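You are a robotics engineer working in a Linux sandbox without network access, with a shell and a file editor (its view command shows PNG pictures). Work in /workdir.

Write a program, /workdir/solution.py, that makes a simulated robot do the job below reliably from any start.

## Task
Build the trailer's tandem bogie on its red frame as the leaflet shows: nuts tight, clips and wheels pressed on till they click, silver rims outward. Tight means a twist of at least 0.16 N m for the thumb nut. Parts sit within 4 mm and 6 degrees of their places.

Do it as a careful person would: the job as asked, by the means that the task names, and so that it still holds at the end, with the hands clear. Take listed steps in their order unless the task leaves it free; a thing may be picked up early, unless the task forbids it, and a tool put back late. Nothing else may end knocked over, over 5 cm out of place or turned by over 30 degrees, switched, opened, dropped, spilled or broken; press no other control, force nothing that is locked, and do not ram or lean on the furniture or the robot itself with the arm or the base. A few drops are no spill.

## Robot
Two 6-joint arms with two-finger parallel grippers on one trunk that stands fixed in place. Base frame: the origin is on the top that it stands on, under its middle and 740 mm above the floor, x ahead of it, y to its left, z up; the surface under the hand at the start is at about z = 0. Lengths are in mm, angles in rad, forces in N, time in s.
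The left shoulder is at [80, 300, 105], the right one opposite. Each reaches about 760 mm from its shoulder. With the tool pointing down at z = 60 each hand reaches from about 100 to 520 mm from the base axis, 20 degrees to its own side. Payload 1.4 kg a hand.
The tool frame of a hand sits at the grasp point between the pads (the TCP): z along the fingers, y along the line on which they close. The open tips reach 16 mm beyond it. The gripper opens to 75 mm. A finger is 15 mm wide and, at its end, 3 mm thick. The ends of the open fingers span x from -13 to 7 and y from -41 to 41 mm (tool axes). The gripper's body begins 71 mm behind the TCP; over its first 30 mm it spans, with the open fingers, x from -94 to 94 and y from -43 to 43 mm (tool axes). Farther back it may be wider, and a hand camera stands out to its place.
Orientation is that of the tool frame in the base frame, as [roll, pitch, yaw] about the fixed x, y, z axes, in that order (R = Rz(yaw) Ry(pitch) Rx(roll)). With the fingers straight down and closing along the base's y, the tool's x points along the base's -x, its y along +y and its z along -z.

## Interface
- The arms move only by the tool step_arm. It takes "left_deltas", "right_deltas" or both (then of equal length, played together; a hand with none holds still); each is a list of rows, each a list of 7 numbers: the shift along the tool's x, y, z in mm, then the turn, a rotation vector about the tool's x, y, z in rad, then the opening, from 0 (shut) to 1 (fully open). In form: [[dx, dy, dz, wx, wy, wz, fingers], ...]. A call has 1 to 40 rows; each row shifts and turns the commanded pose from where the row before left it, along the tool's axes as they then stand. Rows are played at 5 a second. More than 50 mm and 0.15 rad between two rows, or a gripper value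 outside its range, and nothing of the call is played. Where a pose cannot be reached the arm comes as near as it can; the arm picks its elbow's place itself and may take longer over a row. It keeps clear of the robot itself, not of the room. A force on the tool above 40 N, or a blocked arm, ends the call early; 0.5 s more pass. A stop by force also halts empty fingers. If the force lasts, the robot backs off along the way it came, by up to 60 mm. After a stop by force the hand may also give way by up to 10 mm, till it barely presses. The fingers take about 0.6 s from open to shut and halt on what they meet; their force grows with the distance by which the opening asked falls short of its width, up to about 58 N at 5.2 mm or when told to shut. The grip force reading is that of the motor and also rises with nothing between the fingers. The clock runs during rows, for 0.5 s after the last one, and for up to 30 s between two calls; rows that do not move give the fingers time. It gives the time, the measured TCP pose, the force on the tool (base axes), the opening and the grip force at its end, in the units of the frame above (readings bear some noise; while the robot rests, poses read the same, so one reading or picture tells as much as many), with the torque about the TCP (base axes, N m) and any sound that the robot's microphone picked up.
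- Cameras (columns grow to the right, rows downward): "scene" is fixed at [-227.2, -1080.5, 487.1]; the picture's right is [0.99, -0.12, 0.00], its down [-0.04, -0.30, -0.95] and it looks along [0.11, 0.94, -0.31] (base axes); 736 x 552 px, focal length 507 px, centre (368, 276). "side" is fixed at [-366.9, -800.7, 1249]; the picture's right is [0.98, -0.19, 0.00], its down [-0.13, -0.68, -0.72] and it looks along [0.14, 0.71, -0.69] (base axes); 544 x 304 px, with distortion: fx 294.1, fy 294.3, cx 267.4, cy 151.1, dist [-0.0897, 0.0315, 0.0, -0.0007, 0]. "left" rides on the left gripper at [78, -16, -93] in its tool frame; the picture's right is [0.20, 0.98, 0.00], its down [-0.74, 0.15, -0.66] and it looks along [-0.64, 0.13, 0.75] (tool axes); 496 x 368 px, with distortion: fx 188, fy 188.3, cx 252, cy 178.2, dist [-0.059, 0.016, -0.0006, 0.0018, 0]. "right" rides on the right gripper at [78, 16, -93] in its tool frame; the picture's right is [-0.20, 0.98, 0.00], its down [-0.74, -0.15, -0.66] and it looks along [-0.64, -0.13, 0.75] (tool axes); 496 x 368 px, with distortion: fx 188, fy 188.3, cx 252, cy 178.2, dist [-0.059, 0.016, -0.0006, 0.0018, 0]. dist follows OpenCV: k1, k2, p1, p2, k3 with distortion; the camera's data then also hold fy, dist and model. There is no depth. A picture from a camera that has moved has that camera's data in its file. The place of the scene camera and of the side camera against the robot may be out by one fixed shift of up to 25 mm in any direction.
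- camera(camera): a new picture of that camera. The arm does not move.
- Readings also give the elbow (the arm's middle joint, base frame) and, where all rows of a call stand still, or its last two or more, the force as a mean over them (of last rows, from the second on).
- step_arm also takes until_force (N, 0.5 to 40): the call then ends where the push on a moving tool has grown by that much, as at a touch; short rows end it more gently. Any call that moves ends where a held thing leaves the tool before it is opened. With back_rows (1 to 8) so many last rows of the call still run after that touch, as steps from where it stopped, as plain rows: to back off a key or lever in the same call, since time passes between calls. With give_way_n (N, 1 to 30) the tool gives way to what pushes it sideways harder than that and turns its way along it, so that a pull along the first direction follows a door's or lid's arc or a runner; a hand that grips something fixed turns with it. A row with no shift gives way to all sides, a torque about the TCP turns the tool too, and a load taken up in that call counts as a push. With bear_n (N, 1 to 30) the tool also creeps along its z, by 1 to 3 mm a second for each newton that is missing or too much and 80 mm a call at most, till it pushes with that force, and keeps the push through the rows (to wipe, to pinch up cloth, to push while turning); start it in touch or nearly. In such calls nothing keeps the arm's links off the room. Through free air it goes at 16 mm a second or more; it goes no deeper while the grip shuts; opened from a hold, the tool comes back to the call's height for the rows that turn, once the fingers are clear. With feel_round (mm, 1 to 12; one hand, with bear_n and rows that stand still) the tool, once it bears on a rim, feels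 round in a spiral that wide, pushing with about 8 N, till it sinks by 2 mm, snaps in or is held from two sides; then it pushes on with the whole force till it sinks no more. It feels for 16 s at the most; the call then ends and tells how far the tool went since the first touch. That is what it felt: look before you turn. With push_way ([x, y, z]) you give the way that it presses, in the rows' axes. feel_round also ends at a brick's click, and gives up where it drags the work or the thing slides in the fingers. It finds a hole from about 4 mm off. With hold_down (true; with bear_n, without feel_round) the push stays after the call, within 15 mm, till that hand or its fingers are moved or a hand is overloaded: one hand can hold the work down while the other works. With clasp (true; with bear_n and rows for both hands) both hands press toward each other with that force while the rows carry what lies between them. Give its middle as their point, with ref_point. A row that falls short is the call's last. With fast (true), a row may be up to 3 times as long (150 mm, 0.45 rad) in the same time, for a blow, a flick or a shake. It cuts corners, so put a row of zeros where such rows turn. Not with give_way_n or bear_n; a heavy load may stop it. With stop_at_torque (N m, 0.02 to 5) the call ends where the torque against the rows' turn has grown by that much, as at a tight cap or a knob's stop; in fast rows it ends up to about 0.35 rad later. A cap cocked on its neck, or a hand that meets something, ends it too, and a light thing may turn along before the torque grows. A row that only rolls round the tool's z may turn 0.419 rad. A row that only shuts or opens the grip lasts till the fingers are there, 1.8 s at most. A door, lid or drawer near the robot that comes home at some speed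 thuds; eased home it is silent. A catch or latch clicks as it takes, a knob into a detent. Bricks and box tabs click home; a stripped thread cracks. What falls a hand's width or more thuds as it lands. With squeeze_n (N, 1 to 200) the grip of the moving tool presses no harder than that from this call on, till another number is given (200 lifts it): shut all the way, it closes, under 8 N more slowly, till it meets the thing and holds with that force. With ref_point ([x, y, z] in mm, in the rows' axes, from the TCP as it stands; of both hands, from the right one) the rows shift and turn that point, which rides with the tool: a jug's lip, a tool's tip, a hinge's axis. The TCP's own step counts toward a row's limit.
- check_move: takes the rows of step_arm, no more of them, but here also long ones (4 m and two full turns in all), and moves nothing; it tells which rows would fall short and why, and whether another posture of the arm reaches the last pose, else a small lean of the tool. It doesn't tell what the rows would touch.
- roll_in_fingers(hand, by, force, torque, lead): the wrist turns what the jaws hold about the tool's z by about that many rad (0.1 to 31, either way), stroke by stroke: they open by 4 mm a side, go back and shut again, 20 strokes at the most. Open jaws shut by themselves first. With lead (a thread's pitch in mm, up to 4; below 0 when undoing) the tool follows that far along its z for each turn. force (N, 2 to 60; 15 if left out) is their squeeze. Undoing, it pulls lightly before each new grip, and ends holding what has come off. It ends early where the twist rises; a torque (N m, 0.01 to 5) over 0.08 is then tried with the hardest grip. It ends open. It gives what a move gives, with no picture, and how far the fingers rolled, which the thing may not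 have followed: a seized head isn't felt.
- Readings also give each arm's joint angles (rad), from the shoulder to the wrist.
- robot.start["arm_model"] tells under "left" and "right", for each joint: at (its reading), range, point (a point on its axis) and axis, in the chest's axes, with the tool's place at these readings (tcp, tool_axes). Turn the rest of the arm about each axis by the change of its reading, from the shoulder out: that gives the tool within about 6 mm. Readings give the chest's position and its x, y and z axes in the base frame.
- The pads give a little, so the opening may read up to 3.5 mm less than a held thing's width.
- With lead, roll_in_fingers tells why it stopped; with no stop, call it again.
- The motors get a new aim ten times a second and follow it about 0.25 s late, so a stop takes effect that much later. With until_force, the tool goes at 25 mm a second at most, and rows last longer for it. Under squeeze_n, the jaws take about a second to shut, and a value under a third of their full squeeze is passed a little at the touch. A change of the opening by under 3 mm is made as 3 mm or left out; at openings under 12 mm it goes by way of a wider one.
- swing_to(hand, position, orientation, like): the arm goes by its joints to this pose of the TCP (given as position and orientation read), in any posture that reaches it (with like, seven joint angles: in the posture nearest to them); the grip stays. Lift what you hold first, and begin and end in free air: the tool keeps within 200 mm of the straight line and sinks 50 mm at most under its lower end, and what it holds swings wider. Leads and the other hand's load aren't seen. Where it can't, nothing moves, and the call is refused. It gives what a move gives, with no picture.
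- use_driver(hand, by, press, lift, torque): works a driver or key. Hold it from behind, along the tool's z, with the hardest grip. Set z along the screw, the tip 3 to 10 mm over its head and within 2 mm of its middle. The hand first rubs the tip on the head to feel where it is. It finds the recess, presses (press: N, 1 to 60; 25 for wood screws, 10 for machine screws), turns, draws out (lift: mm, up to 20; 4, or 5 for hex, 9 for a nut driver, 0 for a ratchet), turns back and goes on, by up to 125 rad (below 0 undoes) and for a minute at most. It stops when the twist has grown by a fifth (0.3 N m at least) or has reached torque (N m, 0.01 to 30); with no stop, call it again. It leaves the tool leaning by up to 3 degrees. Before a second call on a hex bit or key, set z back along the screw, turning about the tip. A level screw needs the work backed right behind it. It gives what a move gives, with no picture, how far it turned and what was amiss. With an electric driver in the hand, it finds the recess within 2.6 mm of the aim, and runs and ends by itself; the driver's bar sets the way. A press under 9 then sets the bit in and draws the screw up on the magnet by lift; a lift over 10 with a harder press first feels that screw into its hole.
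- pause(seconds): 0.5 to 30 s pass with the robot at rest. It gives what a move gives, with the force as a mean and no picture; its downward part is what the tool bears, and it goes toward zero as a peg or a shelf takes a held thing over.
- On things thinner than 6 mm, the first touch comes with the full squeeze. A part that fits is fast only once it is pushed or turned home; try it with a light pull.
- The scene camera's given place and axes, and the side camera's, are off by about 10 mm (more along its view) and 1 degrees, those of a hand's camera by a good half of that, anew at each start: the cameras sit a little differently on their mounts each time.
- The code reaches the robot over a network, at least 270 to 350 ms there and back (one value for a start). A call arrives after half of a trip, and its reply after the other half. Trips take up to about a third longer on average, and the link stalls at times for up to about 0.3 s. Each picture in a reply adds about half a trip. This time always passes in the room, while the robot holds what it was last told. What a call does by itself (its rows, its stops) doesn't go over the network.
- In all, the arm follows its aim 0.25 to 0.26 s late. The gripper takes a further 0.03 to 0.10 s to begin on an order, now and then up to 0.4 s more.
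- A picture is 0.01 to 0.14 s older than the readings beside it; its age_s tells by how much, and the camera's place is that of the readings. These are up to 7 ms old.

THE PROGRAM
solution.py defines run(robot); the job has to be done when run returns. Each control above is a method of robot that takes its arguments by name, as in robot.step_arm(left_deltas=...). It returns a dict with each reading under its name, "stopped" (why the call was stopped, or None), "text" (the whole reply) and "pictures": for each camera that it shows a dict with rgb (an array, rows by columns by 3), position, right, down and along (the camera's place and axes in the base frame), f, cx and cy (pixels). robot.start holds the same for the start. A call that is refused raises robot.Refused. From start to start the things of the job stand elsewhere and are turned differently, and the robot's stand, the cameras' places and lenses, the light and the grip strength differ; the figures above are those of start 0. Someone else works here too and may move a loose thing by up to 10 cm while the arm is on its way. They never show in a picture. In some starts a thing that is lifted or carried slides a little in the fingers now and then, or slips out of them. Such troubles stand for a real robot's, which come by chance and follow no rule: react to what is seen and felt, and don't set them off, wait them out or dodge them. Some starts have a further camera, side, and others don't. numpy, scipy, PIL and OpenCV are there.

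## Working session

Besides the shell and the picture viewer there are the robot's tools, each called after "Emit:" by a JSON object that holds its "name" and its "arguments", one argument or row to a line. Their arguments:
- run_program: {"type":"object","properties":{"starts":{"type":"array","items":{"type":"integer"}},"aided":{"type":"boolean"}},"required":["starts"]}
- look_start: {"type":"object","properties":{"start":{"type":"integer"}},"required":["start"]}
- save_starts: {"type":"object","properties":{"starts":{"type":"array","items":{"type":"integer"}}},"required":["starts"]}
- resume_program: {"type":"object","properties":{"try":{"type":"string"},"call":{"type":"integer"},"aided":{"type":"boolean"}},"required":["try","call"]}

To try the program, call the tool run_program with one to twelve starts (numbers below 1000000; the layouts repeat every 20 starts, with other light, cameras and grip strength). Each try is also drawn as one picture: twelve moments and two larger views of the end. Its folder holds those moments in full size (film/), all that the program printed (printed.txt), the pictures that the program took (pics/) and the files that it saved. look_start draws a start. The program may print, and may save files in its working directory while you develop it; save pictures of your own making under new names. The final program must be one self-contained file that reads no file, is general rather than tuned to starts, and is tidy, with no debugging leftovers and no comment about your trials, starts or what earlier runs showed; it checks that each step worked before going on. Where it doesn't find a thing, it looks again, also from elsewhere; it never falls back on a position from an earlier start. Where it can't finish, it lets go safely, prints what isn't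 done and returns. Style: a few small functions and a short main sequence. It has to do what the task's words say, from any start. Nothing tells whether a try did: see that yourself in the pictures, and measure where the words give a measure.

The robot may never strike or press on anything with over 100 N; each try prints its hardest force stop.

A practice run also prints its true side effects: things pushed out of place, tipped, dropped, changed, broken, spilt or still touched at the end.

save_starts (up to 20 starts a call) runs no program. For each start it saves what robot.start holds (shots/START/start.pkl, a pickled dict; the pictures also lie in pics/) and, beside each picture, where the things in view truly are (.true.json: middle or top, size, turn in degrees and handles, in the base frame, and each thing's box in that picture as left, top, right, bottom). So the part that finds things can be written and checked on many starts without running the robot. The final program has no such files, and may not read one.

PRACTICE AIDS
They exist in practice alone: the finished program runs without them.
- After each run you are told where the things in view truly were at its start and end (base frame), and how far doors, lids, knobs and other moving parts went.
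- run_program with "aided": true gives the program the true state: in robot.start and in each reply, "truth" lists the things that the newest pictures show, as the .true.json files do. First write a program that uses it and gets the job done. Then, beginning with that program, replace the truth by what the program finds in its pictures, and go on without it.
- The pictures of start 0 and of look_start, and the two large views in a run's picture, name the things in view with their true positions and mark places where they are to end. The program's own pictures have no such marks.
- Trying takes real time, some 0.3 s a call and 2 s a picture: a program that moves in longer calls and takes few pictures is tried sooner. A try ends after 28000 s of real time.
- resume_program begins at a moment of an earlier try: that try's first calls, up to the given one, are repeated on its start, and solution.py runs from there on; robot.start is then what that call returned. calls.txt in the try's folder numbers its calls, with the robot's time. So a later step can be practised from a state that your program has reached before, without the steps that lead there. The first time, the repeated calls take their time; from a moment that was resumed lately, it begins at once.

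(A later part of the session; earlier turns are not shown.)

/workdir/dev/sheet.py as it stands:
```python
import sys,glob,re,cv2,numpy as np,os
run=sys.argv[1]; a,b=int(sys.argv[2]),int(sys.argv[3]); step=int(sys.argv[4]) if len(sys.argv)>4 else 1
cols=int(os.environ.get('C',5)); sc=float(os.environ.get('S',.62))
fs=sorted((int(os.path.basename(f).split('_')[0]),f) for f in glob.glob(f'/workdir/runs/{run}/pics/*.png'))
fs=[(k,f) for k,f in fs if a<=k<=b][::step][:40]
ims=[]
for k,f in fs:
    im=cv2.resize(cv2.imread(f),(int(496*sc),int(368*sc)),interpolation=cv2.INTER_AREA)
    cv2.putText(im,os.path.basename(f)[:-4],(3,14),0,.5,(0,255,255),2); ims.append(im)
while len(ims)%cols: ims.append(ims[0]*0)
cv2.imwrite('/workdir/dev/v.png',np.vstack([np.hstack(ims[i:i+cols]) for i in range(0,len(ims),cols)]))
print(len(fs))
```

Emit:
{"name": "run_program", "arguments": {
  "starts": [130,131,132,133,134,135,136,137,138,139]
}}

```text
start 130: the program ran to its end; ended at 2269 s after 1223 calls; force stops 0; side effects: none; picture: runs/058_start130/film.png
truly, at the start (base frame, mm): bogie frame middle [370.0, -70.0, 35.0], turned -90.0 degrees; leaf spring middle [320.0, 358.0, 7.0], turned -69.0 degrees; leaf spring middle [270.0, 255.0, 15.0], turned 90.0 degrees; clamp washer middle [365.0, 70.0, 4.0], turned 159.0 degrees; axle middle [450.0, -401.0, 16.0], turned -144.0 degrees; axle middle [620.0, -345.0, 16.0], turned -103.0 degrees; thumb nut middle [520.0, 279.0, 6.0], turned 114.0 degrees; trailer wheel middle [223.0, 143.0, 50.0], turned -73.0 degrees; trailer wheel middle [276.0, -256.0, 50.0], turned -65.0 degrees; trailer wheel middle [240.0, 88.0, 50.0], turned -73.0 degrees; trailer wheel middle [300.0, -309.0, 50.0], turned -65.0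 degrees; axle clip middle [316.0, 22.0, 7.0], turned -81.0 degrees; axle clip middle [421.0, 330.0, 7.0], turned -165.0 degrees; axle clip middle [205.0, -41.0, 7.0], turned 136.0 degrees; spring rest middle [347.0, 279.0, 12.0], turned -98.0 degrees; axle rest middle [475.0, -295.0, 13.0], turned -90.0 degrees
truly, at the end (base frame, mm): bogie frame middle [373.0, -64.0, 35.0], turned -93.0 degrees; leaf spring middle [374.0, -31.0, 51.0], turned 87.0 degrees; clamp washer middle [371.0, -98.0, 56.0], turned 18.0 degrees; leaf spring middle [371.0, -98.0, 51.0], turned -93.0 degrees; axle middle [320.0, -63.0, 57.0], turned -93.0 degrees; axle middle [424.0, -69.0, 57.0], turned 86.0 degrees; thumb nut middle [371.0, -98.0, 65.0], turned 14.0 degrees; thumb nut middle [375.0, -30.0, 65.0], turned 159.0 degrees; trailer wheel middle [429.0, 3.0, 57.0], turned 176.0 degrees; trailer wheel middle [420.0, -141.0, 57.0], turned 176.0 degrees; trailer wheel middle [324.0, 8.0, 57.0], turned -2.0 degrees; trailer wheel middle [316.0, -135.0, 57.0], turned 177.0 degrees; axle clip middle [423.0, -101.0, 60.0], turned -93.0 degrees; axle clip middle [426.0, -33.0, 60.0], turned -93.0 degrees; model fire extinguisher middle [290.0, -485.0, 22.0], turned -90.0 degrees; model toolbox middle [285.0, -538.0, 16.0], turned -90.0 degrees
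Step 27 didn't work: the frame may have moved
Step 33 didn't work: the fingers met something
The bogie is built.

start 131: the program ran to its end; ended at 5064 s after 2768 calls; force stops 1, the hardest at 43 N; side effects: none; picture: runs/058_start131/film.png
truly, at the start (base frame, mm): bogie frame middle [462.0, 13.0, 35.0], turned -176.0 degrees; leaf spring middle [507.0, 404.0, 11.0], turned -149.0 degrees; clamp washer middle [488.0, 319.0, 14.0], turned 158.0 degrees; leaf spring middle [410.0, 313.0, 7.0], turned 28.0 degrees; axle middle [251.0, -30.0, 16.0], turned 59.0 degrees; axle middle [571.0, -269.0, 16.0], turned -81.0 degrees; thumb nut middle [349.0, 389.0, 6.0], turned -108.0 degrees; thumb nut middle [356.0, 212.0, 6.0], turned 12.0 degrees; trailer wheel middle [235.0, 216.0, 50.0], turned -90.0 degrees; trailer wheel middle [209.0, -157.0, 50.0], turned -102.0 degrees; trailer wheel middle [236.0, 158.0, 50.0], turned -90.0 degrees; trailer wheel middle [198.0, -213.0, 50.0], turned -102.0 degrees; axle clip middle [301.0, 496.0, 7.0], turned -175.0 degrees; axle clip middle [367.0, 143.0, 7.0], turned 167.0 degrees; axle clip middle [627.0, 355.0, 7.0], turned -51.0 degrees; peg board middle [480.0, 245.0, 8.0], turned -90.0 degrees
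truly, at the end (base frame, mm): bogie frame middle [426.0, 11.0, 35.0], turned -177.0 degrees; leaf spring middle [392.0, 11.0, 51.0], turned -177.0 degrees; clamp washer middle [392.0, 11.0, 56.0], turned 39.0 degrees; leaf spring middle [460.0, 13.0, 51.0], turned -177.0 degrees; axle middle [422.0, 64.0, 57.0], turned -178.0 degrees; axle middle [428.0, -40.0, 57.0], turned 3.0 degrees; thumb nut middle [460.0, 13.0, 65.0], turned -109.0 degrees; thumb nut middle [392.0, 10.0, 65.0], turned -146.0 degrees; trailer wheel middle [235.0, 216.0, 50.0], turned -90.0 degrees; trailer wheel middle [209.0, -157.0, 50.0], turned -102.0 degrees; trailer wheel middle [236.0, 158.0, 50.0], turned -90.0 degrees; trailer wheel middle [198.0, -213.0, 50.0], turned -102.0 degrees; axle clip middle [257.0, 7.0, 7.0], turned 0.0 degrees; model toolbox middle [285.0, -438.0, 16.0], turned -90.0 degrees; tail lamp middle [292.0, -500.0, 20.0], turned -90.0 degrees; tail lamp middle [292.0, -540.0, 20.0], turned -90.0 degrees
Step 16 didn't work: the frame may have moved
Step 17 didn't work: stopped in row 12 (right hand): the held thing left the tool; the commanded pose is now the measured one
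Step 27 didn't work: the clip isn't fast
Not done: clips, wheels

start 132: the program ran to its end; ended at 2458 s after 1347 calls; force stops 1, the hardest at 40 N; side effects: none; picture: runs/058_start132/film.png
truly, at the start (base frame, mm): bogie frame middle [370.0, -70.0, 35.0], turned -90.0 degrees; leaf spring middle [453.0, 402.0, 11.0], turned -90.0 degrees; clamp washer middle [437.0, 30.0, 4.0], turned 179.0 degrees; leaf spring middle [357.0, 306.0, 15.0], turned -28.0 degrees; axle middle [477.0, -194.0, 16.0], turned 178.0 degrees; axle middle [293.0, -183.0, 16.0], turned -164.0 degrees; thumb nut middle [534.0, -14.0, 6.0], turned 143.0 degrees; trailer wheel middle [216.0, 191.0, 50.0], turned -105.0 degrees; trailer wheel middle [206.0, -274.0, 50.0], turned -59.0 degrees; trailer wheel middle [201.0, 135.0, 50.0], turned -105.0 degrees; trailer wheel middle [236.0, -323.0, 50.0], turned -59.0 degrees; axle clip middle [540.0, 142.0, 7.0], turned -34.0 degrees; axle clip middle [472.0, 138.0, 17.0], turned 13.0 degrees; spring rest middle [418.0, 323.0, 12.0], turned -83.0 degrees; axle rest middle [475.0, -295.0, 13.0], turned -90.0 degrees; peg board middle [442.0, 147.0, 8.0], turned -85.0 degrees
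truly, at the end (base frame, mm): bogie frame middle [370.0, -70.0, 35.0], turned -90.0 degrees; leaf spring middle [369.0, -104.0, 51.0], turned -90.0 degrees; clamp washer middle [370.0, -103.0, 56.0], turned 110.0 degrees; leaf spring middle [371.0, -36.0, 51.0], turned -90.0 degrees; clamp washer middle [370.0, -36.0, 56.0], turned -81.0 degrees; axle middle [422.0, -68.0, 57.0], turned -90.0 degrees; axle middle [318.0, -72.0, 57.0], turned -91.0 degrees; thumb nut middle [370.0, -104.0, 65.0], turned 104.0 degrees; thumb nut middle [370.0, -36.0, 65.0], turned -64.0 degrees; trailer wheel middle [319.0, 0.0, 57.0], turned 0.0 degrees; trailer wheel middle [317.0, -144.0, 57.0], turned 179.0 degrees; trailer wheel middle [422.0, 4.0, 57.0], turned 180.0 degrees; trailer wheel middle [421.0, -140.0, 57.0], turned 180.0 degrees; axle clip middle [421.0, -104.0, 60.0], turned -90.0 degrees; axle clip middle [317.0, -104.0, 60.0], turned -92.0 degrees; model fire extinguisher middle [290.0, -485.0, 22.0], turned -90.0 degrees
Step 9 didn't work: the washer isn't where it was
Step 23 didn't work: the clip isn't fast
Step 36 didn't work: the frame may have moved
The bogie is built.

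start 133: the program ran to its end; ended at 2136 s after 1165 calls; force stops 0; side effects: none; picture: runs/058_start133/film.png
truly, at the start (base frame, mm): bogie frame middle [304.0, -75.0, 35.0], turned 94.0 degrees; leaf spring middle [435.0, 446.0, 11.0], turned 23.0 degrees; leaf spring middle [354.0, 76.0, 11.0], turned -71.0 degrees; axle middle [405.0, -271.0, 23.0], turned -56.0 degrees; axle middle [445.0, -245.0, 23.0], turned -56.0 degrees; thumb nut middle [507.0, 343.0, 6.0], turned -50.0 degrees; thumb nut middle [461.0, 66.0, 6.0], turned -42.0 degrees; trailer wheel middle [276.0, 271.0, 50.0], turned -86.0 degrees; trailer wheel middle [262.0, -275.0, 50.0], turned -73.0 degrees; trailer wheel middle [280.0, 213.0, 50.0], turned -86.0 degrees; trailer wheel middle [279.0, -330.0, 50.0], turned -73.0 degrees; axle clip middle [150.0, 63.0, 7.0], turned -80.0 degrees; axle clip middle [356.0, 284.0, 7.0], turned -9.0 degrees; axle clip middle [210.0, 77.0, 7.0], turned -3.0 degrees; axle clip middle [457.0, 338.0, 7.0], turned -159.0 degrees; axle rest middle [425.0, -258.0, 13.0], turned -56.0 degrees
truly, at the end (base frame, mm): bogie frame middle [304.0, -75.0, 35.0], turned 94.0 degrees; leaf spring middle [301.0, -41.0, 51.0], turned 94.0 degrees; leaf spring middle [307.0, -109.0, 51.0], turned -86.0 degrees; axle middle [356.0, -73.0, 57.0], turned 94.0 degrees; axle middle [252.0, -80.0, 57.0], turned 94.0 degrees; thumb nut middle [302.0, -41.0, 65.0], turned -52.0 degrees; thumb nut middle [306.0, -109.0, 65.0], turned -2.0 degrees; trailer wheel middle [350.0, -2.0, 57.0], turned 5.0 degrees; trailer wheel middle [361.0, -145.0, 57.0], turned -176.0 degrees; trailer wheel middle [247.0, -8.0, 57.0], turned 5.0 degrees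; trailer wheel middle [257.0, -152.0, 57.0], turned -176.0 degrees; axle clip middle [359.0, -105.0, 60.0], turned -85.0 degrees; axle clip middle [353.0, -38.0, 60.0], turned -85.0 degrees; axle clip middle [255.0, -112.0, 60.0], turned 95.0 degrees; model fire extinguisher middle [240.0, -435.0, 22.0], turned -90.0 degrees; model toolbox middle [235.0, -488.0, 16.0], turned -90.0 degrees
The bogie is built.

start 134: the program ran to its end; ended at 2208 s after 1191 calls; force stops 0; side effects: none; picture: runs/058_start134/film.png
truly, at the start (base frame, mm): bogie frame middle [198.0, -22.0, 35.0], turned 178.0 degrees; leaf spring middle [324.0, 462.0, 11.0], turned 177.0 degrees; clamp washer middle [425.0, 161.0, 8.0], turned -85.0 degrees; leaf spring middle [506.0, 360.0, 13.0], turned 82.0 degrees; axle middle [348.0, 2.0, 16.0], turned -85.0 degrees; axle middle [393.0, -308.0, 16.0], turned -36.0 degrees; thumb nut middle [246.0, 194.0, 6.0], turned 5.0 degrees; thumb nut middle [321.0, 180.0, 6.0], turned 71.0 degrees; trailer wheel middle [256.0, 312.0, 50.0], turned -117.0 degrees; trailer wheel middle [345.0, -151.0, 50.0], turned -74.0 degrees; trailer wheel middle [230.0, 260.0, 50.0], turned -117.0 degrees; trailer wheel middle [361.0, -206.0, 50.0], turned -74.0 degrees; axle clip middle [465.0, 482.0, 7.0], turned -89.0 degrees; axle clip middle [352.0, 294.0, 7.0], turned -39.0 degrees; axle clip middle [489.0, 275.0, 17.0], turned 88.0 degrees; axle clip middle [572.0, 330.0, 7.0], turned 41.0 degrees
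truly, at the end (base frame, mm): bogie frame middle [198.0, -22.0, 35.0], turned 178.0 degrees; leaf spring middle [164.0, -20.0, 51.0], turned -2.0 degrees; clamp washer middle [232.0, -22.0, 56.0], turned 20.0 degrees; leaf spring middle [232.0, -22.0, 51.0], turned -2.0 degrees; axle middle [201.0, 31.0, 57.0], turned -1.0 degrees; axle middle [198.0, -73.0, 57.0], turned -2.0 degrees; thumb nut middle [232.0, -23.0, 65.0], turned -103.0 degrees; thumb nut middle [164.0, -21.0, 65.0], turned 18.0 degrees; trailer wheel middle [273.0, 30.0, 57.0], turned -91.0 degrees; trailer wheel middle [126.0, -71.0, 57.0], turned 88.0 degrees; trailer wheel middle [129.0, 32.0, 57.0], turned -91.0 degrees; trailer wheel middle [270.0, -76.0, 57.0], turned 89.0 degrees; axle clip middle [234.0, 30.0, 60.0], turned 177.0 degrees; axle clip middle [166.0, 32.0, 60.0], turned 178.0 degrees; axle clip middle [162.0, -72.0, 60.0], turned 0.0 degrees; model toolbox middle [285.0, -438.0, 16.0], turned -90.0 degrees
The bogie is built.

start 135: the program ran to its end; ended at 2294 s after 1252 calls; force stops 0; side effects: none; picture: runs/058_start135/film.png
truly, at the start (base frame, mm): bogie frame middle [346.0, -66.0, 35.0], turned 93.0 degrees; leaf spring middle [261.0, 243.0, 11.0], turned -9.0 degrees; leaf spring middle [488.0, 281.0, 11.0], turned -125.0 degrees; clamp washer middle [331.0, -271.0, 4.0], turned 168.0 degrees; axle middle [385.0, -388.0, 23.0], turned -81.0 degrees; axle middle [432.0, -380.0, 23.0], turned -81.0 degrees; thumb nut middle [472.0, 25.0, 12.0], turned -93.0 degrees; trailer wheel middle [211.0, 114.0, 50.0], turned -67.0 degrees; trailer wheel middle [276.0, -371.0, 50.0], turned -71.0 degrees; trailer wheel middle [233.0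, 60.0, 50.0], turned -67.0 degrees; trailer wheel middle [294.0, -426.0, 50.0], turned -71.0 degrees; axle clip middle [340.0, 104.0, 7.0], turned -5.0 degrees; axle clip middle [405.0, 160.0, 17.0], turned -5.0 degrees; axle clip middle [368.0, -159.0, 7.0], turned 160.0 degrees; spring rest middle [408.0, 246.0, 12.0], turned -95.0 degrees; axle rest middle [408.0, -384.0, 13.0], turned -81.0 degrees
truly, at the end (base frame, mm): bogie frame middle [346.0, -66.0, 35.0], turned 93.0 degrees; leaf spring middle [345.0, -32.0, 51.0], turned 92.0 degrees; clamp washer middle [344.0, -32.0, 56.0], turned -34.0 degrees; leaf spring middle [347.0, -100.0, 51.0], turned -88.0 degrees; clamp washer middle [347.0, -99.0, 56.0], turned 83.0 degrees; axle middle [398.0, -65.0, 57.0], turned 92.0 degrees; axle middle [294.0, -70.0, 57.0], turned 92.0 degrees; thumb nut middle [345.0, -32.0, 65.0], turned 59.0 degrees; thumb nut middle [348.0, -100.0, 65.0], turned 18.0 degrees; trailer wheel middle [395.0, 6.0, 57.0], turned -178.0 degrees; trailer wheel middle [400.0, -137.0, 57.0], turned 179.0 degrees; trailer wheel middle [291.0, 2.0, 57.0], turned 2.0 degrees; trailer wheel middle [296.0, -142.0, 57.0], turned -179.0 degrees; axle clip middle [295.0, -102.0, 60.0], turned 92.0 degrees; axle clip middle [399.0, -97.0, 60.0], turned -88.0 degrees; model fire extinguisher middle [240.0, -535.0, 22.0], turned -90.0 degrees
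Step 34 didn't work: the frame may have moved
Step 36 didn't work: the frame may have moved
The bogie is built.

start 136: the program ran to its end; ended at 7851 s after 2912 calls; force stops 0; side effects: none; picture: runs/058_start136/film.png
truly, at the start (base frame, mm): bogie frame middle [370.0, -20.0, 35.0], turned -90.0 degrees; leaf spring middle [556.0, 319.0, 11.0], turned 92.0 degrees; leaf spring middle [453.0, 467.0, 11.0], turned -56.0 degrees; clamp washer middle [342.0, 85.0, 4.0], turned -118.0 degrees; axle middle [305.0, -319.0, 16.0], turned -171.0 degrees; axle middle [396.0, -131.0, 16.0], turned 21.0 degrees; thumb nut middle [169.0, 219.0, 6.0], turned -25.0 degrees; thumb nut middle [505.0, 72.0, 6.0], turned -121.0 degrees; trailer wheel middle [370.0, 254.0, 50.0], turned -84.0 degrees; trailer wheel middle [271.0, -176.0, 50.0], turned -96.0 degrees; trailer wheel middle [375.0, 196.0, 50.0], turned -84.0 degrees; trailer wheel middle [265.0, -234.0, 50.0], turned -96.0 degrees; axle clip middle [260.0, 217.0, 7.0], turned -41.0 degrees; axle clip middle [427.0, 84.0, 7.0], turned -89.0 degrees; axle clip middle [663.0, 338.0, 7.0], turned 14.0 degrees; axle clip middle [341.0, 320.0, 7.0], turned -178.0 degrees
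truly, at the end (base frame, mm): bogie frame middle [370.0, -20.0, 35.0], turned -90.0 degrees; leaf spring middle [370.0, -54.0, 51.0], turned 90.0 degrees; leaf spring middle [369.0, -8.0, 25.0], turned 91.0 degrees; clamp washer middle [342.0, 85.0, 4.0], turned -118.0 degrees; axle middle [305.0, -319.0, 16.0], turned -171.0 degrees; axle middle [396.0, -131.0, 16.0], turned 21.0 degrees; thumb nut middle [505.0, 72.0, 6.0], turned -121.0 degrees; trailer wheel middle [370.0, 254.0, 50.0], turned -84.0 degrees; trailer wheel middle [271.0, -176.0, 50.0], turned -96.0 degrees; trailer wheel middle [375.0, 196.0, 50.0], turned -84.0 degrees; trailer wheel middle [265.0, -234.0, 50.0], turned -96.0 degrees; axle clip middle [260.0, 217.0, 7.0], turned -41.0 degrees; axle clip middle [427.0, 84.0, 7.0], turned -89.0 degrees; axle clip middle [663.0, 338.0, 7.0], turned 14.0 degrees; axle clip middle [341.0, 320.0, 7.0], turned -178.0 degrees; model fire extinguisher middle [290.0, -435.0, 22.0], turned -90.0 degrees
ring isn't where it was
Step 12 didn't work: no leaf spring is to be seen
Step 13 didn't work: the leaf spring isn't where it was
Step 14 didn't work: the leaf spring isn't where it was
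Step 15 didn't work: the leaf spring isn't where it was
Step 16 didn't work: no leaf spring is to be seen
Step 17 didn't work: the leaf spring isn't where it was
Step 18 didn't work: the leaf spring isn't where it was
Step 19 didn't work: the leaf spring isn't where it was
Step 20 didn't work: the leaf spring isn't where it was
Step 21 didn't work: the leaf spring isn't where it was
Step 22 didn't work: the leaf spring isn't where it was
Step 23 didn't work: no leaf spring is to be seen
Step 24 didn't work: the leaf spring isn't where it was
Step 25 didn't work: the leaf spring isn't where it was
Step 26 didn't work: the leaf spring isn't where it was
Step 27 didn't work: the leaf spring isn't where it was
Step 28 didn't work: no leaf spring is to be seen
Step 29 didn't work: the leaf spring isn't where it was
Step 30 didn't work: the leaf spring isn't where it was
Step 31 didn't work: the leaf spring isn't where it was
Step 32 didn't work: the leaf spring isn't where it was
Step 33 didn't work: no leaf spring is to be seen
Step 34 didn't work: the leaf spring isn't where it was
Step 35 didn't work: the leaf spring isn't where it was
Step 36 didn't work: the leaf spring isn't where it was
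Step 37 didn't work: the leaf spring isn't where it was
Step 38 didn't work: the leaf spring isn't where it was
Step 39 didn't work: no leaf spring is to be seen
Step 40 didn't work: the leaf spring isn't where it was
Step 41 didn't work: the leaf spring isn't where it was
Step 42 didn't work: no leaf spring is to be seen
Step 43 didn't work: the leaf spring isn't where it was
Step 44 didn't work: the leaf spring isn't where it was
Step 45 didn't work: the leaf spring isn't where it was
Step 46 didn't work: the leaf spring isn't where it was
Step 47 didn't work: no leaf spring is to be seen
Step 48 didn't work: the leaf spring isn't where it was
Step 49 didn't work: the leaf spring isn't where it was
Step 50 didn't work: the leaf spring isn't where it was
Step 51 didn't work: the leaf spring isn't where it was
Step 52 didn't work: the leaf spring isn't where it was
Step 53 didn't work: the leaf spring isn't where it was
Step 54 didn't work: no leaf spring is to be seen
Step 55 didn't work: the leaf spring isn't where it was
Not done: leaf springs, washers, thumb nuts, axles, clips, wheels

start 137: the program ran to its end; ended at 2246 s after 1186 calls; force stops 0; side effects: none; picture: runs/058_start137/film.png
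truly, at the start (base frame, mm): bogie frame middle [387.0, -25.0, 35.0], turned 96.0 degrees; leaf spring middle [316.0, 372.0, 11.0], turned -88.0 degrees; clamp washer middle [586.0, 411.0, 4.0], turned -152.0 degrees; leaf spring middle [378.0, 443.0, 11.0], turned -116.0 degrees; clamp washer middle [218.0, 135.0, 4.0], turned 177.0 degrees; axle middle [339.0, -357.0, 16.0], turned -6.0 degrees; axle middle [371.0, -133.0, 16.0], turned -171.0 degrees; thumb nut middle [402.0, 155.0, 6.0], turned 96.0 degrees; thumb nut middle [505.0, 201.0, 16.0], turned -15.0 degrees; trailer wheel middle [302.0, 234.0, 50.0], turned -83.0 degrees; trailer wheel middle [242.0, -181.0, 50.0], turned -101.0 degrees; trailer wheel middle [309.0, 176.0, 50.0], turned -83.0 degrees; trailer wheel middle [231.0, -238.0, 50.0], turned -101.0 degrees; axle clip middle [526.0, 108.0, 7.0], turned 2.0 degrees; axle clip middle [219.0, 34.0, 7.0], turned 178.0 degrees; axle clip middle [582.0, 341.0, 7.0], turned -15.0 degrees
truly, at the end (base frame, mm): bogie frame middle [387.0, -24.0, 35.0], turned 96.0 degrees; leaf spring middle [383.0, 9.0, 51.0], turned -84.0 degrees; clamp washer middle [391.0, -58.0, 56.0], turned 83.0 degrees; leaf spring middle [391.0, -58.0, 51.0], turned -85.0 degrees; clamp washer middle [383.0, 9.0, 56.0], turned 140.0 degrees; axle middle [439.0, -21.0, 57.0], turned 95.0 degrees; axle middle [335.0, -32.0, 57.0], turned -84.0 degrees; thumb nut middle [384.0, 9.0, 65.0], turned -173.0 degrees; thumb nut middle [391.0, -58.0, 65.0], turned -145.0 degrees; trailer wheel middle [432.0, 51.0, 57.0], turned 6.0 degrees; trailer wheel middle [446.0, -92.0, 57.0], turned -175.0 degrees; trailer wheel middle [327.0, 40.0, 57.0], turned -174.0 degrees;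 trailer wheel middle [343.0, -103.0, 57.0], turned -174.0 degrees; axle clip middle [332.0, 4.0, 60.0], turned -84.0 degrees; axle clip middle [442.0, -54.0, 60.0], turned 95.0 degrees; axle clip middle [339.0, -63.0, 60.0], turned -83.0 degrees
Step 5 didn't work: the leaf spring has moved
The bogie is built.

start 138: the program ran to its end; ended at 2207 s after 1174 calls; force stops 0; side effects: none; picture: runs/058_start138/film.png
truly, at the start (base frame, mm): bogie frame middle [273.0, -113.0, 35.0], turned 106.0 degrees; leaf spring middle [228.0, 239.0, 11.0], turned 51.0 degrees; clamp washer middle [161.0, 57.0, 4.0], turned 133.0 degrees; leaf spring middle [369.0, 342.0, 23.0], turned 158.0 degrees; axle middle [218.0, -471.0, 16.0], turned -168.0 degrees; axle middle [257.0, -238.0, 16.0], turned 174.0 degrees; thumb nut middle [351.0, 118.0, 6.0], turned 10.0 degrees; thumb nut middle [220.0, 21.0, 6.0], turned -58.0 degrees; trailer wheel middle [265.0, 144.0, 50.0], turned -90.0 degrees; trailer wheel middle [265.0, -326.0, 50.0], turned -90.0 degrees; trailer wheel middle [265.0, 86.0, 50.0], turned -90.0 degrees; trailer wheel middle [265.0, -384.0, 50.0], turned -90.0 degrees; axle clip middle [461.0, 291.0, 7.0], turned 13.0 degrees; axle clip middle [448.0, -116.0, 7.0], turned 156.0 degrees; axle clip middle [491.0, -168.0, 7.0], turned -35.0 degrees; axle clip middle [498.0, 191.0, 17.0], turned -140.0 degrees
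truly, at the end (base frame, mm): bogie frame middle [273.0, -113.0, 35.0], turned 106.0 degrees; leaf spring middle [283.0, -145.0, 51.0], turned -74.0 degrees; clamp washer middle [283.0, -146.0, 56.0], turned -27.0 degrees; leaf spring middle [264.0, -80.0, 51.0], turned -74.0 degrees; axle middle [324.0, -101.0, 57.0], turned -73.0 degrees; axle middle [223.0, -129.0, 57.0], turned -74.0 degrees; thumb nut middle [264.0, -80.0, 65.0], turned 31.0 degrees; thumb nut middle [283.0, -146.0, 65.0], turned 71.0 degrees; trailer wheel middle [303.0, -32.0, 57.0], turned -163.0 degrees; trailer wheel middle [345.0, -169.0, 57.0], turned -164.0 degrees; trailer wheel middle [203.0, -60.0, 57.0], turned -164.0 degrees; trailer wheel middle [244.0, -198.0, 57.0], turned -164.0 degrees; axle clip middle [314.0, -66.0, 60.0], turned -74.0 degrees; axle clip middle [333.0, -131.0, 60.0], turned -74.0 degrees; axle clip middle [233.0, -160.0, 60.0], turned 107.0 degrees; axle clip middle [214.0, -94.0, 60.0], turned 105.0 degrees
Step 29 didn't work: the fingers met something
Step 36 didn't work: the frame may have moved
The bogie is built.

start 139: the program ran to its end; ended at 2309 s after 1215 calls; force stops 0; side effects: none; picture: runs/058_start139/film.png
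truly, at the start (base frame, mm): bogie frame middle [370.0, -77.0, 35.0], turned -89.0 degrees; leaf spring middle [349.0, 424.0, 11.0], turned -25.0 degrees; clamp washer middle [472.0, 85.0, 14.0], turned -45.0 degrees; leaf spring middle [526.0, 244.0, 13.0], turned -66.0 degrees; axle middle [354.0, -195.0, 16.0], turned 33.0 degrees; axle middle [133.0, -176.0, 16.0], turned 117.0 degrees; thumb nut middle [394.0, 14.0, 6.0], turned -164.0 degrees; trailer wheel middle [219.0, 184.0, 50.0], turned -122.0 degrees; trailer wheel middle [353.0, -289.0, 50.0], turned -107.0 degrees; trailer wheel middle [188.0, 135.0, 50.0], turned -122.0 degrees; trailer wheel middle [336.0, -344.0, 50.0], turned -107.0 degrees; axle clip middle [391.0, 90.0, 7.0], turned -89.0 degrees; axle clip middle [571.0, 140.0, 7.0], turned -106.0 degrees; axle clip middle [440.0, 35.0, 7.0], turned -28.0 degrees; axle clip middle [317.0, 148.0, 7.0], turned 25.0 degrees; spring rest middle [412.0, 340.0, 12.0], turned -88.0 degrees
truly, at the end (base frame, mm): bogie frame middle [370.0, -77.0, 35.0], turned -89.0 degrees; leaf spring middle [369.0, -43.0, 51.0], turned -89.0 degrees; leaf spring middle [370.0, -111.0, 51.0], turned -89.0 degrees; clamp washer middle [371.0, -110.0, 56.0], turned 159.0 degrees; axle middle [317.0, -79.0, 57.0], turned 91.0 degrees; axle middle [421.0, -78.0, 57.0], turned -89.0 degrees; thumb nut middle [370.0, -111.0, 65.0], turned -150.0 degrees; thumb nut middle [369.0, -43.0, 65.0], turned -118.0 degrees; trailer wheel middle [419.0, -6.0, 57.0], turned 2.0 degrees; trailer wheel middle [423.0, -150.0, 57.0], turned 2.0 degrees; trailer wheel middle [316.0, -7.0, 57.0], turned -179.0 degrees; trailer wheel middle [318.0, -151.0, 57.0], turned 6.0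 degrees; axle clip middle [422.0, -110.0, 60.0], turned -89.0 degrees; axle clip middle [421.0, -42.0, 60.0], turned 90.0 degrees; model fire extinguisher middle [290.0, -485.0, 22.0], turned -90.0 degrees; model toolbox middle [285.0, -538.0, 16.0], turned -90.0 degrees
The bogie is built.
```

```bash
cd /workdir/dev; head -12 ../runs/058_start136/printed.txt; C=6 S=.52 python sheet.py 058_start136 100 260 1; cp v.png v1.png; C=6 S=.52 python sheet.py 058_start131 840 1150 2; cp v.png v2.png
```

```text
Step 3 didn't work: the leaf spring isn't where it was
Step 6 didn't work: the leaf spring isn't where it was
Step 7 didn't work: the leaf spring isn't where it was
Step 8 didn't work: the leaf spring isn't where it was
Step 9 didn't work: the leaf spring isn't where it was
Step 10 didn't work: the leaf spring isn't where it was
Step 11 didn't work: the leaf spring isn't where it was
Step 12 didn't work: no leaf spring is to be seen
Step 13 didn't work: the leaf spring isn't where it was
Step 14 didn't work: the leaf spring isn't where it was
Step 15 didn't work: the leaf spring isn't where it was
Step 16 didn't work: no leaf spring is to be seen
40
14
```

View /workdir/dev/v1.png

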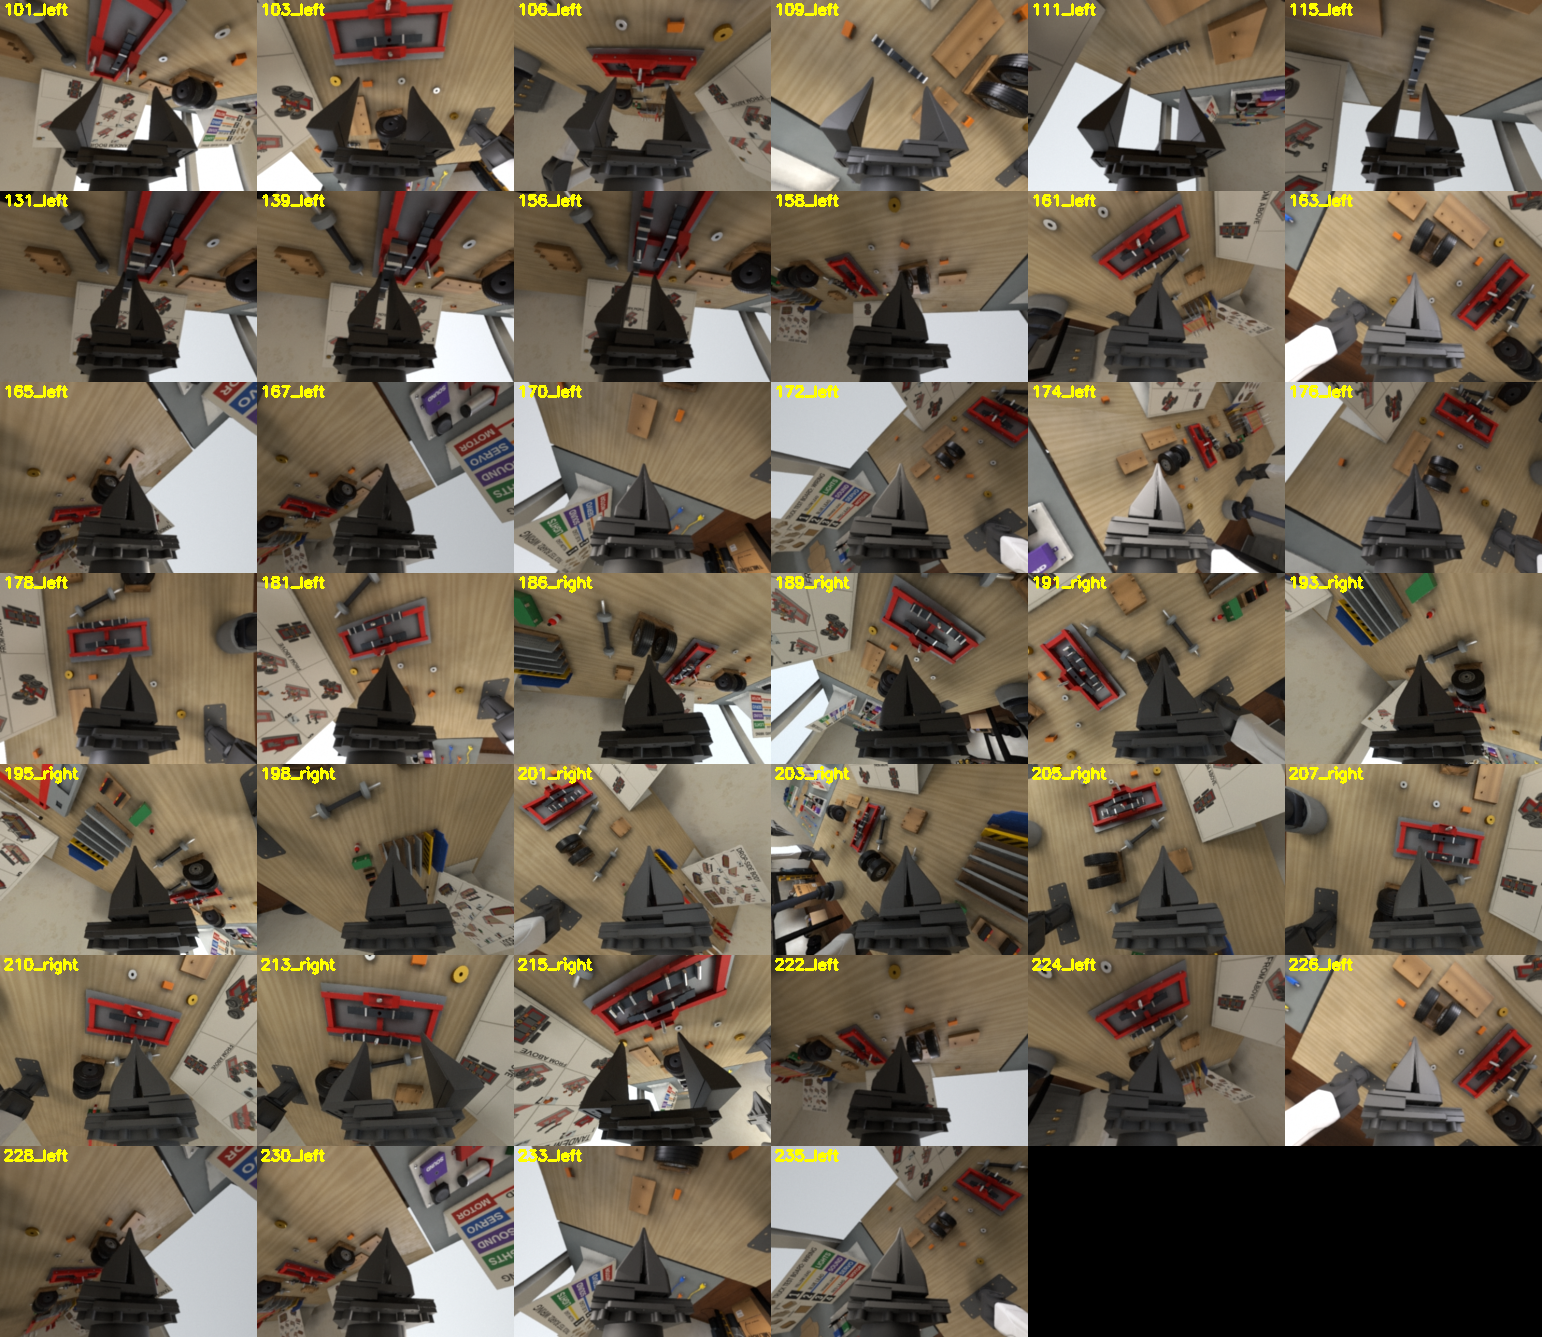

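View /workdir/dev/v2.png

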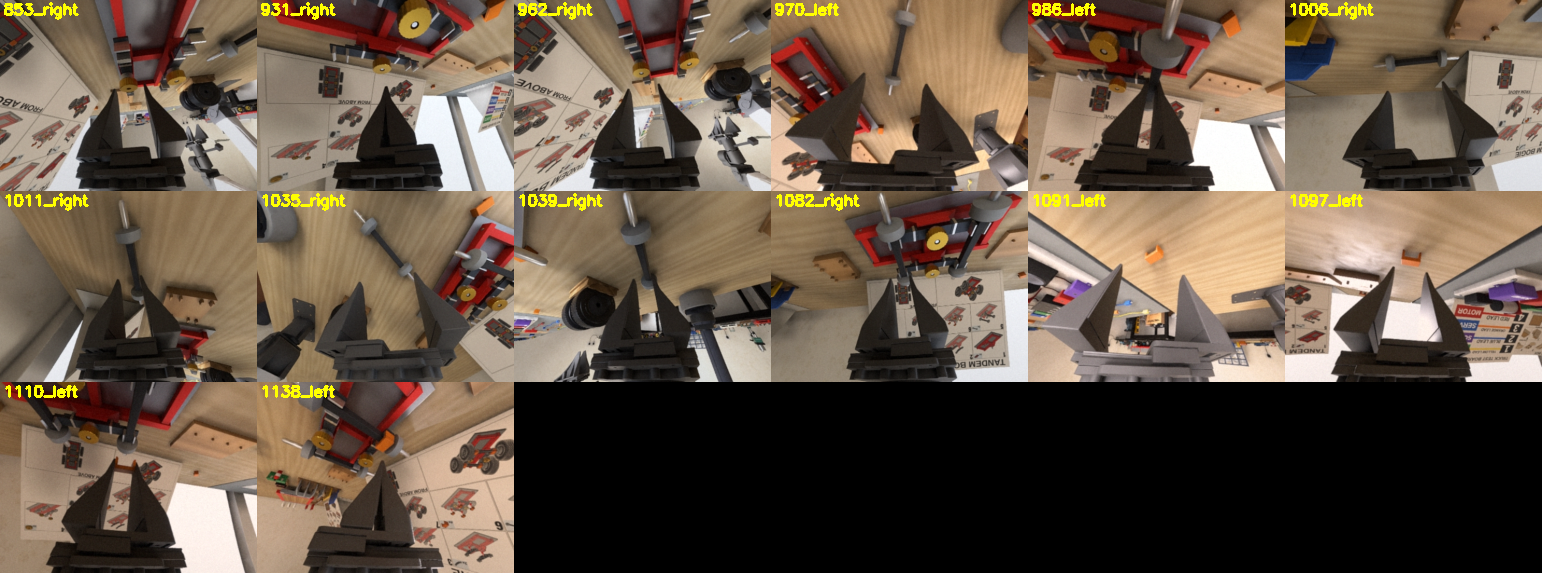

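```bash
cd /workdir; md5sum solution.py; wc -l src/*; cat runs/058_start131/printed.txt | head -40; cat runs/058_start136/printed.txt | head -20
```

```text
d2c1bbf970e32e8d36882dfc95e8ee61  solution.py
   163 src/a_geometry.py
   231 src/b_shapes.py
   226 src/c_vision.py
   117 src/d_calibration.py
   214 src/e_finding.py
    81 src/f_heights.py
   218 src/g_motion.py
   175 src/h_bench.py
   296 src/i_planning.py
   620 src/j_steps.py
  2341 total
Step 16 didn't work: the frame may have moved
Step 17 didn't work: stopped in row 12 (right hand): the held thing left the tool; the commanded pose is now the measured one
Step 27 didn't work: the clip isn't fast
Not done: clips, wheels
Step 3 didn't work: the leaf spring isn't where it was
Step 6 didn't work: the leaf spring isn't where it was
Step 7 didn't work: the leaf spring isn't where it was
Step 8 didn't work: the leaf spring isn't where it was
Step 9 didn't work: the leaf spring isn't where it was
Step 10 didn't work: the leaf spring isn't where it was
Step 11 didn't work: the leaf spring isn't where it was
Step 12 didn't work: no leaf spring is to be seen
Step 13 didn't work: the leaf spring isn't where it was
Step 14 didn't work: the leaf spring isn't where it was
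Step 15 didn't work: the leaf spring isn't where it was
Step 16 didn't work: no leaf spring is to be seen
Step 17 didn't work: the leaf spring isn't where it was
Step 18 didn't work: the leaf spring isn't where it was
Step 19 didn't work: the leaf spring isn't where it was
Step 20 didn't work: the leaf spring isn't where it was
Step 21 didn't work: the leaf spring isn't where it was
Step 22 didn't work: the leaf spring isn't where it was
Step 23 didn't work: no leaf spring is to be seen
Step 24 didn't work: the leaf spring isn't where it was
```

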